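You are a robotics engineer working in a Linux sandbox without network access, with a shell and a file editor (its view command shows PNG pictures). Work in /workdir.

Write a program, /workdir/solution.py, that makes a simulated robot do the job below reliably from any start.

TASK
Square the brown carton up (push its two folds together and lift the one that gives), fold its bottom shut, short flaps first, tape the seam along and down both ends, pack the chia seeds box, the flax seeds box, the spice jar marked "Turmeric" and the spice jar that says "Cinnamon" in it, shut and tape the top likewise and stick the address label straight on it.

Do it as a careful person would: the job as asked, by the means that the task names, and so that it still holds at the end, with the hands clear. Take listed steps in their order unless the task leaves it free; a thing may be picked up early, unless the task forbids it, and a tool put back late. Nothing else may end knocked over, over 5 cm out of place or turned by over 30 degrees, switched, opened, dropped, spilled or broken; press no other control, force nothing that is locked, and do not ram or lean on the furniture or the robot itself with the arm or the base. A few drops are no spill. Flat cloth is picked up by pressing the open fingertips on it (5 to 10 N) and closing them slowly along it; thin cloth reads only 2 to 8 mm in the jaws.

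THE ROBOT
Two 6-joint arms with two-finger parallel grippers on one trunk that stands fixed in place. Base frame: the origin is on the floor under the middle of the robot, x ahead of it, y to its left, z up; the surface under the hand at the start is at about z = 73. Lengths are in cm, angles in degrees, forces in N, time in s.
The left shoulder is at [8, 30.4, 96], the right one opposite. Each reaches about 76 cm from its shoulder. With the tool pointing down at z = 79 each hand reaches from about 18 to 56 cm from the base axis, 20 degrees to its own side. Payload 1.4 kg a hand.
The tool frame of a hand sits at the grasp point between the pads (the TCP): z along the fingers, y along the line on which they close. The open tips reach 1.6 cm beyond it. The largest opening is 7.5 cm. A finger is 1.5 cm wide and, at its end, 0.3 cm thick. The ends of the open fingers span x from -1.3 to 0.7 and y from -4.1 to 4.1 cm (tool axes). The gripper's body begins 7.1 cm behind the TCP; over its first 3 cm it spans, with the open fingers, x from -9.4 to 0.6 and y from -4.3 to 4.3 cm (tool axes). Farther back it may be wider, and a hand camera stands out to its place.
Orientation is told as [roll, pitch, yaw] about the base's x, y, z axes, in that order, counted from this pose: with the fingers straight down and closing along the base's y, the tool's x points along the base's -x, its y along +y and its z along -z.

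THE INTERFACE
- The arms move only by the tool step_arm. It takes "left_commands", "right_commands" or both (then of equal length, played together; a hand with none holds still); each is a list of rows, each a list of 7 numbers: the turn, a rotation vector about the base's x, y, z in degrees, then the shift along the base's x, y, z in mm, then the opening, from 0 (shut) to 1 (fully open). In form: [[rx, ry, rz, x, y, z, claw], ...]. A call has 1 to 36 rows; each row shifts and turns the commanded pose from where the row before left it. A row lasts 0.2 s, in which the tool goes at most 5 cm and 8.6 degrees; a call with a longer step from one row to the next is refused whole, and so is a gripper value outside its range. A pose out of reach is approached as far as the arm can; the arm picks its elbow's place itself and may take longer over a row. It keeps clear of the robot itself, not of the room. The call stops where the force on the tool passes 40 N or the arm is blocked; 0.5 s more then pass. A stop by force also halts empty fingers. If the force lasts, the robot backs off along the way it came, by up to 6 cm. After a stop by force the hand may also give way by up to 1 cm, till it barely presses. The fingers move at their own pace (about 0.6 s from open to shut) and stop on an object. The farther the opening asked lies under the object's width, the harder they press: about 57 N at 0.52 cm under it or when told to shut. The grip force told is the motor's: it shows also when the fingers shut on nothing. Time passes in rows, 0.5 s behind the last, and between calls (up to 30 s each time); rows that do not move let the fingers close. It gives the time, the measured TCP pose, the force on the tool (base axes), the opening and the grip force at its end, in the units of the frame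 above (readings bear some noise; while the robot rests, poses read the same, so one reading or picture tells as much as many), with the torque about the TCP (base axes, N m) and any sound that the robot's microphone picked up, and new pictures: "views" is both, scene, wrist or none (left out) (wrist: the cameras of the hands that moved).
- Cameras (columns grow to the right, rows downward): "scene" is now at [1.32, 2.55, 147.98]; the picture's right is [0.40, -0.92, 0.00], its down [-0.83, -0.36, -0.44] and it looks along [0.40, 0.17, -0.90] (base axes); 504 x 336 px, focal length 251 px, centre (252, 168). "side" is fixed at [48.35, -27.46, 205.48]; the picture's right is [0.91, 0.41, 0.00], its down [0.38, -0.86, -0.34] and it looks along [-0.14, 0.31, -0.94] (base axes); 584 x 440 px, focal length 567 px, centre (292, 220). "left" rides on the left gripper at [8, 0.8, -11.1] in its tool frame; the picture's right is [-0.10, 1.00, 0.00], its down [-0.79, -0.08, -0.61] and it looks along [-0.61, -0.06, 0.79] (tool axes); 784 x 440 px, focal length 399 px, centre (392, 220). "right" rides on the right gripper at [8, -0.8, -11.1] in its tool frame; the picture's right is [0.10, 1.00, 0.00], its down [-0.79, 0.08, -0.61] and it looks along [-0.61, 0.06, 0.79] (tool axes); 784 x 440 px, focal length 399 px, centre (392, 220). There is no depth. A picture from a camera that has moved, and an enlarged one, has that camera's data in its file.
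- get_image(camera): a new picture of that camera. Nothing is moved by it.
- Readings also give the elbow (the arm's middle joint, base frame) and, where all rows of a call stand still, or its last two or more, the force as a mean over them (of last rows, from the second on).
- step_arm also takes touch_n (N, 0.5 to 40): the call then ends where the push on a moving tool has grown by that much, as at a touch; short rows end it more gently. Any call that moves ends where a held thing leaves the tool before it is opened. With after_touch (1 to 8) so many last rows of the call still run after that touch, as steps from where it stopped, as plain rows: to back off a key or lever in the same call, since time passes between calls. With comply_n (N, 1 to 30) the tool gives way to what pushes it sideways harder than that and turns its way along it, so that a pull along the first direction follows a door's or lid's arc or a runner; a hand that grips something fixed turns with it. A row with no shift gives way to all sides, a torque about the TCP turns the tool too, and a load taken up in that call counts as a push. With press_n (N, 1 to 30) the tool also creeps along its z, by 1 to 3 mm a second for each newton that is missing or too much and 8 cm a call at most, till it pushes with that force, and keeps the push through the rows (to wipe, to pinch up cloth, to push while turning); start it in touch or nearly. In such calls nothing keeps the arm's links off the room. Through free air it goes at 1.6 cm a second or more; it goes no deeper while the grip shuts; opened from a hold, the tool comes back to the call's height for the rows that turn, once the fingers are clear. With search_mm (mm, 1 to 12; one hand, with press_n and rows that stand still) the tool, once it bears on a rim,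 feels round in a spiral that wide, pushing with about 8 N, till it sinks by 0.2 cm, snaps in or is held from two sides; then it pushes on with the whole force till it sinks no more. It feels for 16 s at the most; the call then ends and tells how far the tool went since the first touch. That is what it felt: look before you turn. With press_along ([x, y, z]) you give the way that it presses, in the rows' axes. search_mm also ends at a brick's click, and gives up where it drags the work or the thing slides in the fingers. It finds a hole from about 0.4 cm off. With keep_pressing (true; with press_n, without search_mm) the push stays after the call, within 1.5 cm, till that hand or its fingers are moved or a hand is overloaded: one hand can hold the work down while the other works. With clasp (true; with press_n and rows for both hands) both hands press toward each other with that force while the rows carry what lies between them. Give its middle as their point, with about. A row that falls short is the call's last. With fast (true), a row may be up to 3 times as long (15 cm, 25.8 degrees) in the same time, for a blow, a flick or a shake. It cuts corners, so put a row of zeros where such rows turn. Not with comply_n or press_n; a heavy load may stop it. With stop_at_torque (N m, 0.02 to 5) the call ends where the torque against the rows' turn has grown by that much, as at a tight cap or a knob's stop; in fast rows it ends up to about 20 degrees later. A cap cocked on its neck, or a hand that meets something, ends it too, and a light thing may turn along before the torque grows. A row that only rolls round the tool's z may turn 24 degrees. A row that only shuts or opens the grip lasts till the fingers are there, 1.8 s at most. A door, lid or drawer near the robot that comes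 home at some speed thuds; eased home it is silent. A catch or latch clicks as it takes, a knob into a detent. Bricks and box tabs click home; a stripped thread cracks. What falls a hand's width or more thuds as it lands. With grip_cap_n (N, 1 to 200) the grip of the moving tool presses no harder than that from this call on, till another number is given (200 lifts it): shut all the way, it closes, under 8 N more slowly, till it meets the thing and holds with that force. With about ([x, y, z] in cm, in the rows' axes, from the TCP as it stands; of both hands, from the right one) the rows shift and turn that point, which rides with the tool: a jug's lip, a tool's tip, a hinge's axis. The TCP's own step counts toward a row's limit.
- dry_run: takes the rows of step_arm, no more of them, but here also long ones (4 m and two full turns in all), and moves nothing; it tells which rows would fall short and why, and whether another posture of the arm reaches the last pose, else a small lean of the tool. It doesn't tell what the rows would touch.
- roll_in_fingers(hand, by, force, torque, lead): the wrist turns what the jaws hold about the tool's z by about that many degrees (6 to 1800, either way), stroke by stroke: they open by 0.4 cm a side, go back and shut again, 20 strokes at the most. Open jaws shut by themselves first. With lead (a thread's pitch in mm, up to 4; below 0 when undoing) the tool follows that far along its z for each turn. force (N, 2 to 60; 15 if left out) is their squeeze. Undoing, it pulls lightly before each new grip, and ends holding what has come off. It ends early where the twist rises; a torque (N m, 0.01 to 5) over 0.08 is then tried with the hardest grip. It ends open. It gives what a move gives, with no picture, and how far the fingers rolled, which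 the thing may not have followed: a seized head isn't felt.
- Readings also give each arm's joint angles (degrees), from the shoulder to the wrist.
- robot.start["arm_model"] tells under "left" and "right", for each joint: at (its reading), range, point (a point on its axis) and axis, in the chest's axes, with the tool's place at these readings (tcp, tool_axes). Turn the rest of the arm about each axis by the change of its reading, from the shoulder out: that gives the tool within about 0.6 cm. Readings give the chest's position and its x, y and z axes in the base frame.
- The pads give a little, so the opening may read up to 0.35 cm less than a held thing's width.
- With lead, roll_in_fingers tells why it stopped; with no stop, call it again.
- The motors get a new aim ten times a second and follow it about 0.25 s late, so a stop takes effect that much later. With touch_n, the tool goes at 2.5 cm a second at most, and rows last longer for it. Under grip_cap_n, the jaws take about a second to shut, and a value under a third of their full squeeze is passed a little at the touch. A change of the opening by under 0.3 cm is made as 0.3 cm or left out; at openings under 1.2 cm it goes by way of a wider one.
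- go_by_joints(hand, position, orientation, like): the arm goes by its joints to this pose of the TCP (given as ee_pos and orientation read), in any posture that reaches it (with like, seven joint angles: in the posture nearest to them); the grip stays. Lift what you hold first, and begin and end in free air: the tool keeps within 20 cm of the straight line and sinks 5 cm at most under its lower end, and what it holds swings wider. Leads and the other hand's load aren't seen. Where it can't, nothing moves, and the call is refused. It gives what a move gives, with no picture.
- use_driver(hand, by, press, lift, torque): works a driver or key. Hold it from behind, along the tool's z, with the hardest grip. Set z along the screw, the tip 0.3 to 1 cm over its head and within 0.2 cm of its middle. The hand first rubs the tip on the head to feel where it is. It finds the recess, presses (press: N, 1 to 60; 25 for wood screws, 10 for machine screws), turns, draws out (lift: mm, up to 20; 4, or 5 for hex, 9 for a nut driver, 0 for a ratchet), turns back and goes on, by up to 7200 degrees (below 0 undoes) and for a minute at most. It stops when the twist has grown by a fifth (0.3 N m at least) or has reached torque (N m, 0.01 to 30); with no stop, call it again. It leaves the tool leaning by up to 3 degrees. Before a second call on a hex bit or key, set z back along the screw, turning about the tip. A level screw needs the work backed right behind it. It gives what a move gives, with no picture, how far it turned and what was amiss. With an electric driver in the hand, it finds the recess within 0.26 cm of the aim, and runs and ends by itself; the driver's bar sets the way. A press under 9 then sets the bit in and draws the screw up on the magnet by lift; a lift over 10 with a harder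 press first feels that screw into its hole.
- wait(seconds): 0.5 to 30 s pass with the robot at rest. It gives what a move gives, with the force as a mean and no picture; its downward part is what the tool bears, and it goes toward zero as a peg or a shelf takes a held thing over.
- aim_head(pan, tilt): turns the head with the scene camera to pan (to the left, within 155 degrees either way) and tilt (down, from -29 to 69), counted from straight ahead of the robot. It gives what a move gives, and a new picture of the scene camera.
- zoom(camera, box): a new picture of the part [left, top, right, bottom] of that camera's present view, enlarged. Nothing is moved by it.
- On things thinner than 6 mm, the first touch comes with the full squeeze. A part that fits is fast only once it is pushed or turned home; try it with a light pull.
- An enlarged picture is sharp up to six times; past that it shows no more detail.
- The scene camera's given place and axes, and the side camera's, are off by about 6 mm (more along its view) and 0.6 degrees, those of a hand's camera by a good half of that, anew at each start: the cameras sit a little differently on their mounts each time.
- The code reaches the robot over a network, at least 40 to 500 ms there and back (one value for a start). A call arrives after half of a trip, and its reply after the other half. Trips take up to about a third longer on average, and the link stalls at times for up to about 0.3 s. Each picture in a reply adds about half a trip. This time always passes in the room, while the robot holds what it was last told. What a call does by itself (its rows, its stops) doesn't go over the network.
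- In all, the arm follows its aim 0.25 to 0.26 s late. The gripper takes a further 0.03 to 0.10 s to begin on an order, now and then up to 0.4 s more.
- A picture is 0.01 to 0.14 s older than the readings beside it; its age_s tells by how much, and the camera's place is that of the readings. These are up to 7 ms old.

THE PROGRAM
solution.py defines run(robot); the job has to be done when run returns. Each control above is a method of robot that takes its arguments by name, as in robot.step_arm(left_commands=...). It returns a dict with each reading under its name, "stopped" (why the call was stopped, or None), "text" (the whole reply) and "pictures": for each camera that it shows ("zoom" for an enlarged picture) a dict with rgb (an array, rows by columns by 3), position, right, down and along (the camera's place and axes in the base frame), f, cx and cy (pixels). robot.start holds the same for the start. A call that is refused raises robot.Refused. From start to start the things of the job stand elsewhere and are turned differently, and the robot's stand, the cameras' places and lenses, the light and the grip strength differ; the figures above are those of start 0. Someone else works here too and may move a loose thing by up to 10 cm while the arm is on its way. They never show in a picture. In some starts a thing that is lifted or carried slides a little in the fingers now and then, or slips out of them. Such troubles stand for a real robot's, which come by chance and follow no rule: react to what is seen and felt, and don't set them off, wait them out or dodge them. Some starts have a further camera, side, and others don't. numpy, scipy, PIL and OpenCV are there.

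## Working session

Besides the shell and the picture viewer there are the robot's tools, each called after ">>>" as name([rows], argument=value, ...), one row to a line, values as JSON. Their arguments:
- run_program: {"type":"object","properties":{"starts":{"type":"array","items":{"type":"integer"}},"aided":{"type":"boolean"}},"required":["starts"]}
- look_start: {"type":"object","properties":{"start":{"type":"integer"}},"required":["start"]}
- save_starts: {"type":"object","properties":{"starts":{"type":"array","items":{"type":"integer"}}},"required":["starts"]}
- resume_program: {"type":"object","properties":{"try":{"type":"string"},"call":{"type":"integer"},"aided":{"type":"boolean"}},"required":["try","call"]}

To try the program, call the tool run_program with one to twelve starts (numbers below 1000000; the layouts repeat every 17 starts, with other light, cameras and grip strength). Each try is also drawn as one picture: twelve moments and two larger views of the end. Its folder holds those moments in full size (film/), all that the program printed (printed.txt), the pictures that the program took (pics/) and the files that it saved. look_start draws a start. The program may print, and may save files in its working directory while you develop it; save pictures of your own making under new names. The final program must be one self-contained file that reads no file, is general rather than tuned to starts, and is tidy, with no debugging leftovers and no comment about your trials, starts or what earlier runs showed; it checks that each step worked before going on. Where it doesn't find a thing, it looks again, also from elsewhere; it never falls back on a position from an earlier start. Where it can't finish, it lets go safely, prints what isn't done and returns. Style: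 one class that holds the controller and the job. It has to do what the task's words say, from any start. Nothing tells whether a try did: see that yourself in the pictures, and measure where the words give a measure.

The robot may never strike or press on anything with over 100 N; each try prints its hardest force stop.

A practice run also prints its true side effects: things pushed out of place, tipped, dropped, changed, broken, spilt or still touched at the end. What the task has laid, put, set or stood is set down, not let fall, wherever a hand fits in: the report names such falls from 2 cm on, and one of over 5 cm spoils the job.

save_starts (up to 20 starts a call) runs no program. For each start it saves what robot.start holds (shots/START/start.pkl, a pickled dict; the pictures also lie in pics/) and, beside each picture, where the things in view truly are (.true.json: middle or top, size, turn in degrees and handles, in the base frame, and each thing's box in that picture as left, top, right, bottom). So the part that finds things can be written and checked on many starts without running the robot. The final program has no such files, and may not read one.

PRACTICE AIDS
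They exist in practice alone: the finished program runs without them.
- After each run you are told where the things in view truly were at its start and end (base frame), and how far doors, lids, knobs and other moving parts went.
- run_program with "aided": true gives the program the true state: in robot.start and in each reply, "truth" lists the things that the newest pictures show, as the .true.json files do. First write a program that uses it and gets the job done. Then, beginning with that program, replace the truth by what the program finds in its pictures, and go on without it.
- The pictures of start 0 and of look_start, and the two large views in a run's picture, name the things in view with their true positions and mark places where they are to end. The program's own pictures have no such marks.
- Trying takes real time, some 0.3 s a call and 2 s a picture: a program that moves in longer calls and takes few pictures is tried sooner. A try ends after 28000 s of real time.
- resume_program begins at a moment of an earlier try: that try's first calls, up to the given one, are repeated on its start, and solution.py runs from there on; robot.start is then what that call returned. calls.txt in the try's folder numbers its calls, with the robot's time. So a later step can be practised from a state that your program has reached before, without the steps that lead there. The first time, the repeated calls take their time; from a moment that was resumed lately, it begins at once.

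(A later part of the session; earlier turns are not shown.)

View /workdir/view/a.png

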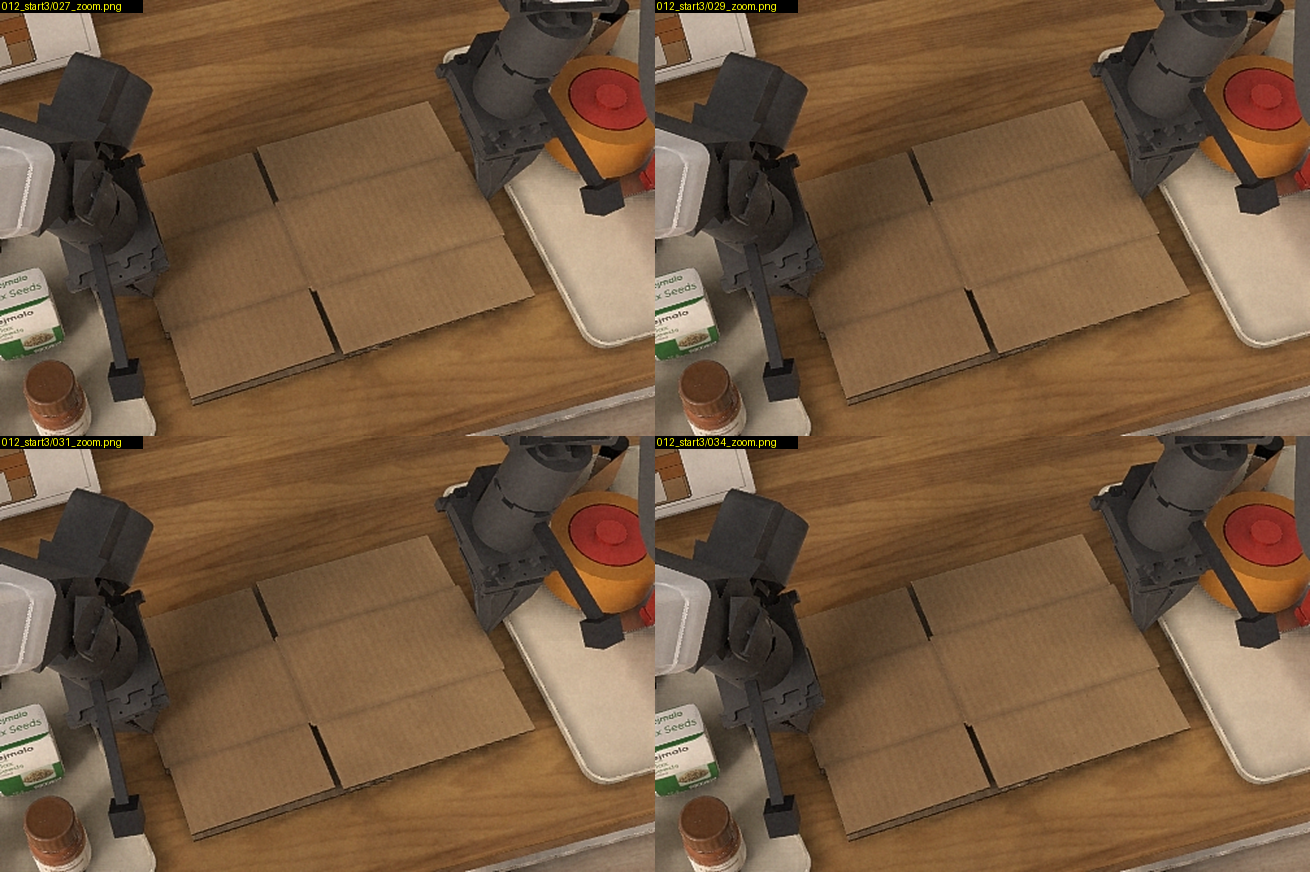

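```bash
cd /workdir && cat > exp/e6.py <<'EOF'
def run(robot):
    b=Bot(robot); b.tr=[]
    c=np.array([47.2,-14.4,73]); ya=math.radians(-86.3); e=np.array([math.cos(ya),math.sin(ya),0]); n=np.cross(Z,e)
    L=c-9*e; Rr=c+22*e; mid=c+6*e+[0,0,5]
    tip=lambda h: b.pose(h)[0]+1.6*b.pose(h)[1][:,2]
    R={'left':frame(unit(.27*e+.3*n-.9*Z),y=-e),'right':frame(unit(-.27*e+.1*n-.9*Z),y=-e)}
    P={'left':L-.9*e,'right':Rr+.8*e}; P['left'][2]=P['right'][2]=73.2
    at=lambda h,T,F=(0,0,0):(T-1.6*R[h][:,2],R[h],np.array(F,float))
    H=('left','right')
    b.path({h:[at(h,P[h]+Z)] for h in H},step=1)
    b.path({h:[at(h,P[h]-.2*Z,-3*Z)] for h in H},step=.5,hold=2)
    b.path({h:[at(h,P[h]-.2*Z)] for h in H},step=.5,hold=2); b.show('table')
    z0={h:tip(h)[2] for h in H}; print(z0)
    def walls():
        b.call('get_image',camera='scene')
        print('   ',[(t['name'][13:],t.get('now',t['centre'])) for t in b.tr if t['name'].endswith(('wall','carton'))])
    for hl,hr in ((.3,.85),(.15,.85),(.3,.7),(.3,1.0)):
        want={'left':hl,'right':hr}; T={h:P[h].copy() for h in H}
        for h in H: T[h][2]=z0[h]+want[h]
        for k in range(5):
            b.path({h:[at(h,T[h])] for h in H},step=.3,hold=1)
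            err={h:z0[h]+want[h]-tip(h)[2] for h in H}
            if max(abs(v) for v in err.values())<.04: break
            for h in H: T[h][2]+=.8*err[h]
        print('heights',[round(tip(h)[2]-z0[h],2) for h in H],k)
        T['left']+=.8*e; T['right']-=.7*e
        for F in (2,6,12,20,28):
            b.path({'left':[at('left',T['left'],F*e-.05*F*Z)],'right':[at('right',T['right'],-F*e+.05*F*Z)]},hold=2,step=.3)
            print(F,'h',[round(tip(h)[2]-z0[h],2) for h in H],'gap %.2f'%((tip('right')-tip('left'))@e),b.force('left'),b.force('right'))
            if tip('right')[2]-z0['right']>2.5: break
        walls()
        if tip('right')[2]-z0['right']>2.5: break
        b.path({h:[at(h,T[h])] for h in H},hold=1)
        b.path({h:[at(h,P[h]+.3*Z)] for h in H},hold=1,step=.5)
    b.snap(mid); b.show('end')
EOF
./mk exp/e6.py 010_start3 15
```

```text
(no output)
```

>>> resume_program(try="010_start3", call=15, aided=true)

```text
start 3: the program ran to its end; ended at 45 s after 15 calls; force stops 0; side effects: none; picture: runs/013_start3/film.png
truly, at the start (base frame, cm): brown carton middle [47.2, -14.4, 73.2], turned -86.0 degrees; chia seeds box middle [43.1, 16.8, 77.2], turned -76.0 degrees; brown carton inside top [43.0, -14.6, 79.8], turned -86.0 degrees; flax seeds box middle [45.0, 6.3, 77.2], turned -85.0 degrees; spice jar middle [34.7, 15.1, 77.0], turned -70.0 degrees; spice jar middle [36.6, 4.7, 77.0], turned -88.0 degrees; address label middle [53.9, 13.5, 81.0], turned -80.0 degrees; lid middle [34.7, 15.1, 79.9], turned -70.0 degrees; lid middle [36.6, 4.7, 79.9], turned -88.0 degrees; brown carton left bottom flap middle [39.3, -12.3, 73.8], turned to 0.0 degrees (shut 90.0, open 0.0); brown carton front bottom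 flap middle [39.1, -14.9, 73.2], turned to 0.0 degrees (shut 90.0, open 0.0); parcel parts tray middle [47.9, 12.4, 73.4], turned -80.0 degrees; brown carton left wall middle [47.1, -11.9, 73.8], turned to 2.0 degrees (shut 90.0, open 0.0); brown carton back bottom flap middle [39.9, -27.8, 74.0], turned to 0.0 degrees (shut 90.0, open 0.0); label feeder middle [57.7, 14.1, 77.2], turned -80.0 degrees; brown carton back wall middle [48.0, -27.3, 74.0], turned to 178.0 degrees (shut 90.0, open 0.0)
truly, at the end (base frame, cm): brown carton middle [47.3, -13.9, 73.2], turned -87.0 degrees; chia seeds box middle [43.1, 16.8, 77.2], turned -76.0 degrees; brown carton inside top [43.1, -14.1, 79.8], turned -87.0 degrees; flax seeds box middle [45.0, 6.3, 77.2], turned -85.0 degrees; spice jar middle [34.7, 15.1, 77.0], turned -70.0 degrees; spice jar middle [36.6, 4.7, 77.0], turned -88.0 degrees; address label middle [53.9, 13.5, 81.0], turned -80.0 degrees; brown carton back wall middle [47.9, -26.9, 74.0], turned to 178.0 degrees (shut 90.0, open 0.0); brown carton back bottom flap middle [39.8, -27.3, 74.0], turned to 0.0 degrees (shut 90.0, open 0.0); brown carton left wall middle [47.1, -11.4, 73.8], turned to 2.0 degrees (shut 90.0, open 0.0); brown carton back top flap middle [56.1, -26.5, 74.0], turned to 0.0 degrees (shut 90.0, open 0.0); brown carton front bottom flap middle [39.2, -14.3, 73.2], turned to 0.0 degrees (shut 90.0, open 0.0); brown carton left bottom flap middle [39.4, -11.8, 73.8], turned to 0.0 degrees (shut 90.0, open 0.0); brown carton front top flap middle [55.4, -13.5, 73.2], turned to 0.0 degrees (shut 90.0, open 0.0); brown carton left top flap middle [54.9, -11.0, 73.8], turned to 0.0 degrees (shut 90.0, open 0.0); red tape gun middle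 [48.7, -49.9, 76.4], turned 1.0 degrees
truly, parts that move: brown carton left bottom flap turns from 90 (shut) to 0 (open) degrees: 0 at the start, 0 to 0 on the way, 0 at the end; brown carton front bottom flap turns from 90 (shut) to 0 (open) degrees: 0 at the start, 0 to 0 on the way, 0 at the end; brown carton left wall turns from 90 (shut) to 0 (open) degrees: 2 at the start, 2 to 2 on the way, 2 at the end; brown carton back bottom flap turns from 90 (shut) to 0 (open) degrees: 0 at the start, 0 to 0 on the way, 0 at the end; brown carton back wall turns from 90 (shut) to 0 (open) degrees: 178 at the start, 178 to 178 on the way, 178 at the end; brown carton right wall turns from 90 (shut) to 0 (open) degrees: 2 at the start, 2 to 2 on the way, 2 at the end; brown carton right bottom flap turns from 90 (shut) to 0 (open) degrees: -0 at the start, -0 to -0 on the way, -0 at the end; brown carton left top flap turns from 90 (shut) to 0 (open) degrees: 0 at the start, 0 to 0 on the way, 0 at the end
[18] table |l p 45.9 -4.0 74.5 dp -0.2 0.1 0.1 dR 0 F -0.8 0.9 0.3 w 0.0 |r p 48.6 -37.6 74.6 dp 0.1 0.0 0.1 dR 0 F 1.1 -0.2 0.0 w 0.0
{'left': np.float64(73.05708248592889), 'right': np.float64(73.08140186560378)}
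heights [np.float64(0.19), np.float64(0.93)] 4
2 h [np.float64(1.62), np.float64(1.09)] gap 29.10 [ 1.  -0.2  1.7] [ 0.8 -0.6 -0.5]
6 h [np.float64(2.86), np.float64(1.46)] gap 23.96 [ 1.4 -0.7 -0.3] [-4.6  0.7  0.9]
12 h [np.float64(4.5), np.float64(2.22)] gap 17.14 [ 0.2  0.  -0.9] [ 0.9  0.  -0.9]
20 h [np.float64(8.11), np.float64(3.56)] gap 8.04 [-0.5  0.7  0.2] [-2.2  0.1 -0.1]
    [('', [47.3, -13.9, 73.2]), ('back wall', 178.0), ('right wall', 2.0), ('left wall', 2.0)]
[30] end |l p 45.8 -16.7 82.3 dp -0.3 -11.8 7.0 dR 26 F -0.5 0.7 0.2 w 0.0 |r p 45.6 -26.8 77.9 dp -2.9 10.1 2.1 dR 21 F -2.2 0.1 -0.1 w 0.0
```

```bash
cd /workdir && cat > exp/e6.py <<'EOF'
def run(robot):
    b=Bot(robot); b.tr=[]
    c=np.array([47.2,-14.4,73]); ya=math.radians(-86.3); e=np.array([math.cos(ya),math.sin(ya),0]); n=np.cross(Z,e)
    L=c-9*e; Rr=c+22*e; mid=c+6*e+[0,0,5]
    tip=lambda h: b.pose(h)[0]+1.6*b.pose(h)[1][:,2]
    R={'left':frame(unit(.27*e+.3*n-.9*Z),x=-n),'right':frame(unit(-.42*e+.2*n-.88*Z),x=-n)}
    H=('left','right'); D={'left':e,'right':-e}
    at=lambda h,T,F=(0,0,0):(T-1.6*R[h][:,2],R[h],np.array(F,float))
    def walls():
        b.call('get_image',camera='scene')
        print('   ',[(t['name'][13:],t.get('now',t['centre'])) for t in b.tr if t['name'].endswith(('wall','carton'))])
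    for wl,wr in ((.7,1.3),(.7,.9),(.4,1.7),(0,1.1)):
        w={'left':wl,'right':wr}
        P={'left':L-(.6+wl/2)*e-1.5*n,'right':Rr+(.4+wr/2)*e-1.5*n}
        for h in H: P[h][2]=73.05+(w[h]/2+.3)*abs(R[h][2,1])
        b.path({h:[at(h,P[h]+1.5*Z)] for h in H},step=1,grip={h:w[h]/7.5 for h in H},hold=3)
        b.path({h:[at(h,P[h],-3*Z)] for h in H},step=.5,hold=2); b.show('table')
        z0={h:tip(h)[2] for h in H}
        for F in (3,6,12,20,28):
            b.path({h:[at(h,P[h]+.5*D[h],F*D[h]-3*Z)] for h in H},hold=2,step=.3)
            print(F,'h',[float(round(tip(h)[2]-z0[h],2)) for h in H],'gap %.2f'%((tip('right')-tip('left'))@e),b.force('left'),b.force('right'))
            if (tip('right')-tip('left'))@e<28.5: break
        walls(); b.snap(mid)
        if (tip('right')-tip('left'))@e<28.5: break
        b.path({h:[at(h,P[h],-3*Z)] for h in H},hold=1)
    b.show('end')
EOF
./mk exp/e6.py 010_start3 15
```

```text
(no output)
```

>>> resume_program(try="010_start3", call=15, aided=true)

```text
start 3: the program ran to its end; ended at 74 s after 29 calls; force stops 0; side effects: kit carton back is still touched; kit carton left is still touched; picture: runs/014_start3/film.png
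truly, at the start (base frame, cm): brown carton middle [47.2, -14.4, 73.2], turned -86.0 degrees; chia seeds box middle [43.1, 16.8, 77.2], turned -76.0 degrees; brown carton inside top [43.0, -14.6, 79.8], turned -86.0 degrees; flax seeds box middle [45.0, 6.3, 77.2], turned -85.0 degrees; spice jar middle [34.7, 15.1, 77.0], turned -70.0 degrees; spice jar middle [36.6, 4.7, 77.0], turned -88.0 degrees; address label middle [53.9, 13.5, 81.0], turned -80.0 degrees; lid middle [34.7, 15.1, 79.9], turned -70.0 degrees; lid middle [36.6, 4.7, 79.9], turned -88.0 degrees; brown carton left bottom flap middle [39.3, -12.3, 73.8], turned to 0.0 degrees (shut 90.0, open 0.0); brown carton front bottom flap middle [39.1, -14.9, 73.2], turned to 0.0 degrees (shut 90.0, open 0.0); parcel parts tray middle [47.9, 12.4, 73.4], turned -80.0 degrees; brown carton left wall middle [47.1, -11.9, 73.8], turned to 2.0 degrees (shut 90.0, open 0.0); brown carton back bottom flap middle [39.9, -27.8, 74.0], turned to 0.0 degrees (shut 90.0, open 0.0); label feeder middle [57.7, 14.1, 77.2], turned -80.0 degrees; brown carton back wall middle [48.0, -27.3, 74.0], turned to 178.0 degrees (shut 90.0, open 0.0)
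truly, at the end (base frame, cm): brown carton middle [47.6, -21.1, 74.8], turned -88.0 degrees; chia seeds box middle [43.1, 16.8, 77.2], turned -76.0 degrees; brown carton inside top [43.5, -22.0, 81.5], turned -88.0 degrees; flax seeds box middle [45.0, 6.3, 77.2], turned -85.0 degrees; spice jar middle [34.7, 15.1, 77.0], turned -70.0 degrees; spice jar middle [36.6, 4.7, 77.0], turned -88.0 degrees; address label middle [53.9, 13.5, 81.0], turned -80.0 degrees; brown carton back wall middle [48.2, -34.1, 74.4], turned to 178.0 degrees (shut 90.0, open 0.0); brown carton back bottom flap middle [40.1, -34.5, 74.4], turned to 0.0 degrees (shut 90.0, open 0.0); brown carton left wall middle [47.5, -18.7, 75.7], turned to 2.0 degrees (shut 90.0, open 0.0); brown carton left bottom flap middle [39.8, -19.0, 75.7], turned to 0.0 degrees (shut 90.0, open 0.0); brown carton front bottom flap middle [39.5, -21.5, 74.8], turned to 0.0 degrees (shut 90.0, open 0.0); brown carton back top flap middle [56.3, -33.8, 74.4], turned to 0.0 degrees (shut 90.0, open 0.0); brown carton left top flap middle [55.3, -18.4, 75.7], turned to 0.0 degrees (shut 90.0, open 0.0); brown carton front top flap middle [55.8, -20.8, 74.8], turned to -0.0 degrees (shut 90.0, open 0.0); lid middle [36.6, 4.7, 79.9], turned -88.0 degrees
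truly, parts that move: brown carton left bottom flap turns from 90 (shut) to 0 (open) degrees: 0 at the start, 0 to 0 on the way, 0 at the end; brown carton front bottom flap turns from 90 (shut) to 0 (open) degrees: 0 at the start, 0 to 0 on the way, 0 at the end; brown carton left wall turns from 90 (shut) to 0 (open) degrees: 2 at the start, 2 to 2 on the way, 2 at the end; brown carton back bottom flap turns from 90 (shut) to 0 (open) degrees: 0 at the start, 0 to 0 on the way, 0 at the end; brown carton back wall turns from 90 (shut) to 0 (open) degrees: 178 at the start, 178 to 178 on the way, 178 at the end; brown carton right wall turns from 90 (shut) to 0 (open) degrees: 2 at the start, 2 to 2 on the way, 2 at the end; brown carton right bottom flap turns from 90 (shut) to 0 (open) degrees: -0 at the start, -0 to 0.1 on the way, 0.1 at the end; brown carton left top flap turns from 90 (shut) to 0 (open) degrees: 0 at the start, 0 to 0 on the way, 0 at the end
[17] table |l p 44.0 -3.6 74.4 dp -0.6 0.6 -0.3 dR 2 F -1.0 0.2 3.7 w 0.6 |r p 46.9 -38.3 75.7 dp 0.0 -0.1 0.9 dR 0 F -1.7 1.5 6.2 w 1.27
3 h [0.1, 0.08] gap 31.83 [-2.3  2.3  2. ] [ 2.1 -5.4  6. ]
6 h [0.43, -0.33] gap 30.49 [-1.6  3.8  1.7] [-1.3 -3.6  2.4]
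12 h [0.64, -0.37] gap 30.02 [-1.5 10.2  3.2] [  1.7 -11.    4.1]
20 h [0.8, -0.27] gap 29.45 [-0.5 15.2  3.9] [  0.1 -17.4   3.4]
28 h [0.99, -0.25] gap 28.89 [-1.4 24.9  2.1] [ -0.4 -25.    3.8]
    [('', [47.5, -15.7, 73.4]), ('right wall', 2.0), ('left wall', 2.0), ('back wall', 178.0)]
[28] table |l p 43.8 -3.6 74.4 dp -0.7 0.6 -0.3 dR 2 F -0.9 1.3 2.6 w 0.6 |r p 47.0 -38.0 75.0 dp 0.1 0.0 0.2 dR 0 F -0.2 0.2 3.5 w 0.94
3 h [0.22, 0.04] gap 30.95 [-1.4  3.2  0.6] [ 0.8 -2.6  1.7]
6 h [0.26, 0.04] gap 30.66 [-0.9  5.9  2.6] [ 0.2 -5.6  3.3]
12 h [0.35, 0.08] gap 30.20 [-1.  11.1  2.8] [ 1.1 -9.2  2.8]
20 h [0.5, 0.14] gap 29.61 [-2.9 19.2  0.5] [ -0.5 -17.4   2.9]
28 h [0.68, 0.18] gap 29.05 [-2.1 24.   2.5] [  0.5 -24.7   3.8]
    [('', [47.8, -15.0, 73.5]), ('right wall', 2.0), ('left wall', 2.0), ('back wall', 178.0)]
[38] table |l p 43.8 -3.9 74.4 dp -0.7 0.5 -0.3 dR 2 F -0.6 1.5 4.5 w 0.34 |r p 47.0 -38.2 75.8 dp 0.1 0.2 0.9 dR 0 F -1.6 0.1 5.7 w 1.69
3 h [0.25, 0.05] gap 31.43 [-1.4  1.5  1. ] [ 0.3 -3.8  6.7]
6 h [0.77, -0.08] gap 30.04 [-2.1  4.1  2.8] [-1.3 -4.8  4.6]
12 h [0.9, -0.07] gap 29.56 [-2.2 10.2  4.1] [  0.6 -10.2   4.6]
20 h [2.95, 1.45] gap 16.19 [-1.9  8.7 -0.2] [ 0.4 -3.4  2.7]
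    [('', [47.7, -21.1, 74.8]), ('back wall', 178.0), ('left wall', 2.0), ('right wall', 2.0)]
[44] end |l p 43.9 -11.5 77.1 dp -0.7 -6.7 2.5 dR 14 F -1.9 8.7 -0.2 w 0.26 |r p 44.1 -29.6 77.1 dp -2.8 8.3 2.1 dR 19 F 0.4 -3.4 2.7 w 1.69
```

```bash
cd /workdir && ./last zoom 2 1.2; cat runs/014_start3/calls.txt | tail -5
```

```text
runs/014_start3
40 68.9 s step_arm
41 70.7 s step_arm
42 72.7 s step_arm
43 73.0 s get_image
44 73.5 s zoom
```

View /workdir/view/a.png

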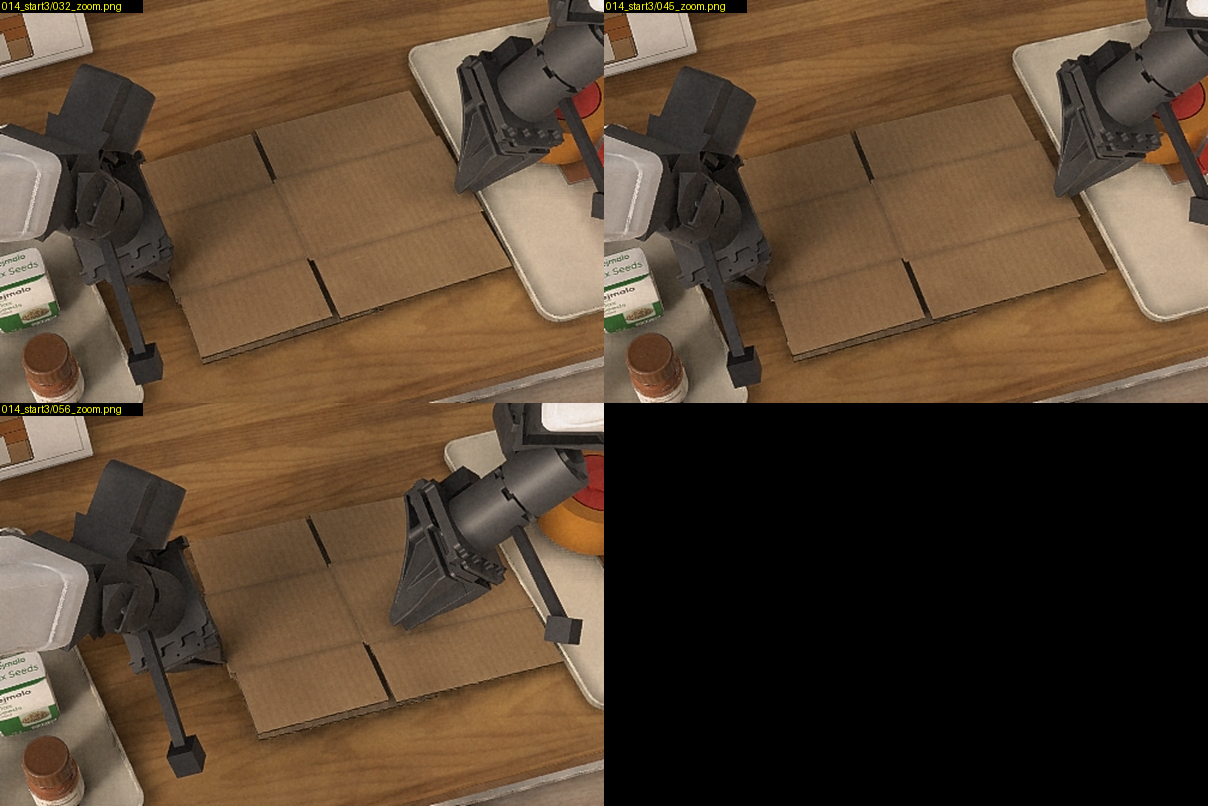

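```bash
cd /workdir
cat > exp/e7.py <<'EOF'
def run(robot):
    b=Bot(robot); b.tr=[]
    c=np.array([47.2,-14.4,73]); ya=math.radians(-86.3); e=np.array([math.cos(ya),math.sin(ya),0]); n=np.cross(Z,e)
    L=c-9*e; Rr=c+22*e; mid=c+6*e+[0,0,5]
    b.path({h:[(b.cmd[h][0]+12*Z,b.cmd[h][1])] for h in ('left','right')},grip={'left':1,'right':1})
    b.go('left',[30,15,95],DOWN)
    for T,al,nm in ((Rr-4.8*n+.6*Z,.6*n-.25*e-.75*Z,'R'),(L+13*e-11*n+.6*Z,.6*n-.75*Z,'N'),(L-4.8*n+.6*Z,.6*n+.2*e-.75*Z,'L')):
        for dist in (20,22,25):
            p,R=lookpose('right',T,al,Z,dist,lift=8)
            if b.joints('right',p,R)[1]>1: break
        print(nm,p,b.joints('right',p,R))
        if b.joints('right',p,R)[1]<1: continue
        b.jump('right',p,R)
        pic=b.call('get_image',camera='right')['pictures']['right']
        P=pic['position']+np.c_[pic['right'],pic['down'],pic['along']]@(np.c_[pic['right'],pic['down'],pic['along']].T@(T-pic['position']))
        b.zoom('right',pic,T,130)
EOF
./mk exp/e7.py 010_start3 15; python3 - <<'EOF'
exec(open('/workdir/lib.py').read())
c=np.array([47.2,-14.4,73]); ya=math.radians(-86.3); e=np.array([math.cos(ya),math.sin(ya),0]); n=np.cross(Z,e)
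L=c-9*e; Rr=c+22*e
for T,al,nm in ((Rr-4.8*n+.6*Z,.6*n-.25*e-.75*Z,'R'),(L+13*e-11*n+.6*Z,.6*n-.75*Z,'N'),(L-4.8*n+.6*Z,.6*n+.2*e-.75*Z,'L')):
  for up in (Z,-Z):
    p,R=lookpose('right',T,al,up,20,lift=8); print(nm,p,R[:,2],ik('right',p,R))
EOF
```

```text
R [ 39.12 -39.03  77.46] [ 0.81  0.48 -0.33] (array([-43.97,  58.74, 143.28, -59.2 ,  24.67, 131.25]), -13.253282251258923)
R [ 41.06 -38.    79.37] [ 0.21  0.02 -0.98] (array([-10.37,  28.66, 112.77,  27.13,  86.48, -35.95]), 60.869367559187594)
N [ 31.38 -19.46  77.67] [ 0.92  0.13 -0.37] (array([  44.47,   96.01,  163.81, -143.51,  123.57, -163.14]), -55.508445120708075)
N [ 33.64 -19.25  79.48] [ 0.16 -0.06 -0.99] (array([ 22.28,  21.69, 123.32,  27.66,  96.63,  18.47]), 51.67742455919708)
L [36.77 -4.43 77.53] [ 0.92 -0.17 -0.35] (array([  64.15,   57.59,  128.42,  -41.73,  154.84, -127.  ]), -8.996259212988107)
L [38.94 -4.94 79.41] [ 0.16 -0.11 -0.98] (array([ 36.85,  43.29,  87.1 ,  46.16, 100.7 ,  51.63]), 41.84208037861342)
```

```bash
cd /workdir && cat > exp/e7.py <<'EOF'
def run(robot):
    b=Bot(robot); b.tr=[]
    c=np.array([47.2,-14.4,73]); ya=math.radians(-86.3); e=np.array([math.cos(ya),math.sin(ya),0]); n=np.cross(Z,e)
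    L=c-9*e; Rr=c+22*e; mid=c+6*e+[0,0,5]
    b.path({h:[(b.cmd[h][0]+12*Z,b.cmd[h][1])] for h in ('left','right')},grip={'left':1,'right':1})
    b.go('left',[30,25,95],DOWN)
    for T,al,nm in ((Rr-4.8*n+.6*Z,.7*n-.0*e-.7*Z,'R'),(L+13*e-11*n+.6*Z,.7*n-.7*Z,'N'),(L-4.8*n+.6*Z,.7*n+.1*e-.7*Z,'L')):
        p,R=lookpose('right',T,al,-Z,19,lift=-8)
        print(nm,p,b.joints('right',p,R))
        b.go('right',p,R,hold=2)
        pic=b.call('get_image',camera='right')['pictures']['right']
        b.zoom('right',pic,T,130)
EOF
./mk exp/e7.py 010_start3 15; python3 - <<'EOF'
exec(open('/workdir/lib.py').read())
c=np.array([47.2,-14.4,73]); ya=math.radians(-86.3); e=np.array([math.cos(ya),math.sin(ya),0]); n=np.cross(Z,e)
L=c-9*e; Rr=c+22*e
for T,al,nm in ((Rr-4.8*n+.6*Z,.7*n-.0*e-.7*Z,'R'),(L+13*e-11*n+.6*Z,.7*n-.7*Z,'N'),(L-4.8*n+.6*Z,.7*n+.1*e-.7*Z,'L')):
    p,R=lookpose('right',T,al,-Z,19,lift=-8); print(nm,p,R[:,2],ik('right',p,R))
EOF
```

```text
R [ 38.31 -37.18  75.83] [-0.   -0.09 -1.  ] (array([ -8.44,  38.43, 107.48,  33.6 ,  94.93, -12.19]), 54.396126348157395)
N [ 30.96 -19.61  75.83] [-0.   -0.09 -1.  ] (array([ 22.36,  30.64, 121.87,  29.6 ,  94.48,  18.72]), 53.12594412055688)
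L [36.28 -5.45 75.8 ] [-0.01 -0.09 -1.  ] (array([36.32, 50.01, 85.39, 48.02, 93.54, 40.84]), 39.97673836670347)
```

```bash
cd /workdir && sed -i 's/-Z,19,lift=-8/-Z,22,lift=0/' exp/e7.py && ./mk exp/e7.py 010_start3 15
```

```text
(no output)
```

>>> resume_program(try="010_start3", call=15, aided=true)

```text
start 3: the program ran to its end; ended at 40 s after 11 calls; force stops 0; side effects: none; picture: runs/015_start3/film.png
truly, at the start (base frame, cm): brown carton middle [47.2, -14.4, 73.2], turned -86.0 degrees; chia seeds box middle [43.1, 16.8, 77.2], turned -76.0 degrees; brown carton inside top [43.0, -14.6, 79.8], turned -86.0 degrees; flax seeds box middle [45.0, 6.3, 77.2], turned -85.0 degrees; spice jar middle [34.7, 15.1, 77.0], turned -70.0 degrees; spice jar middle [36.6, 4.7, 77.0], turned -88.0 degrees; address label middle [53.9, 13.5, 81.0], turned -80.0 degrees; lid middle [34.7, 15.1, 79.9], turned -70.0 degrees; lid middle [36.6, 4.7, 79.9], turned -88.0 degrees; brown carton left bottom flap middle [39.3, -12.3, 73.8], turned to 0.0 degrees (shut 90.0, open 0.0); brown carton front bottom flap middle [39.1, -14.9, 73.2], turned to 0.0 degrees (shut 90.0, open 0.0); parcel parts tray middle [47.9, 12.4, 73.4], turned -80.0 degrees; brown carton left wall middle [47.1, -11.9, 73.8], turned to 2.0 degrees (shut 90.0, open 0.0); brown carton back bottom flap middle [39.9, -27.8, 74.0], turned to 0.0 degrees (shut 90.0, open 0.0); label feeder middle [57.7, 14.1, 77.2], turned -80.0 degrees; brown carton back wall middle [48.0, -27.3, 74.0], turned to 178.0 degrees (shut 90.0, open 0.0)
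truly, at the end (base frame, cm): brown carton middle [46.7, -13.9, 73.2], turned -85.0 degrees; chia seeds box middle [43.3, 18.6, 77.2], turned -79.0 degrees; brown carton inside top [42.5, -14.2, 79.9], turned -85.0 degrees; flax seeds box middle [44.6, 7.9, 77.2], turned -88.0 degrees; spice jar middle [34.8, 17.4, 77.0], turned -70.0 degrees; spice jar middle [36.1, 7.0, 77.0], turned -88.0 degrees; address label middle [54.0, 14.7, 81.0], turned -83.0 degrees; brown carton left bottom flap middle [38.8, -12.0, 73.8], turned to 0.0 degrees (shut 90.0, open 0.0); brown carton front bottom flap middle [38.6, -14.6, 73.2], turned to -0.0 degrees (shut 90.0, open 0.0); lid middle [36.1, 7.0, 79.9], turned -88.0 degrees; brown carton left wall middle [46.5, -11.4, 73.8], turned to 2.0 degrees (shut 90.0, open 0.0); lid middle [34.8, 17.4, 79.9], turned -70.0 degrees; brown carton left top flap middle [54.2, -10.7, 73.8], turned to 0.0 degrees (shut 90.0, open 0.0); brown carton front top flap middle [54.8, -13.2, 73.2], turned to 0.2 degrees (shut 90.0, open 0.0); brown carton back bottom flap middle [39.7, -27.5, 74.0], turned to 0.0 degrees (shut 90.0, open 0.0); parcel parts tray middle [47.9, 14.0, 73.4], turned -83.0 degrees
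truly, parts that move: brown carton left bottom flap turns from 90 (shut) to 0 (open) degrees: 0 at the start, 0 to 0 on the way, 0 at the end; brown carton front bottom flap turns from 90 (shut) to 0 (open) degrees: 0 at the start, 0 to 0 on the way, -0 at the end; brown carton left wall turns from 90 (shut) to 0 (open) degrees: 2 at the start, 2 to 2 on the way, 2 at the end; brown carton back bottom flap turns from 90 (shut) to 0 (open) degrees: 0 at the start, 0 to 0 on the way, 0 at the end; brown carton back wall turns from 90 (shut) to 0 (open) degrees: 178 at the start, 178 to 178 on the way, 178 at the end; brown carton right wall turns from 90 (shut) to 0 (open) degrees: 2 at the start, 2 to 2 on the way, 2 at the end; brown carton right bottom flap turns from 90 (shut) to 0 (open) degrees: -0 at the start, -0 to -0 on the way, -0 at the end; brown carton left top flap turns from 90 (shut) to 0 (open) degrees: 0 at the start, 0 to 0 on the way, 0 at the end
R [ 37.66 -37.11  79.15] (array([ -8.45,  29.13, 113.34,  33.25,  94.56, -14.49]), np.float64(54.75253403122032))
N [ 30.31 -19.54  79.15] (array([ 23.99,  20.75, 126.53,  31.19,  98.52,  17.82]), np.float64(48.46572567928962))
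L [35.63 -5.29 79.12] (array([ 38.58,  42.28,  90.31,  48.47, 100.33,  40.67]), np.float64(39.52938094712631))
```

```bash
cd /workdir && ./last zoom 2 1
```

```text
runs/015_start3
```

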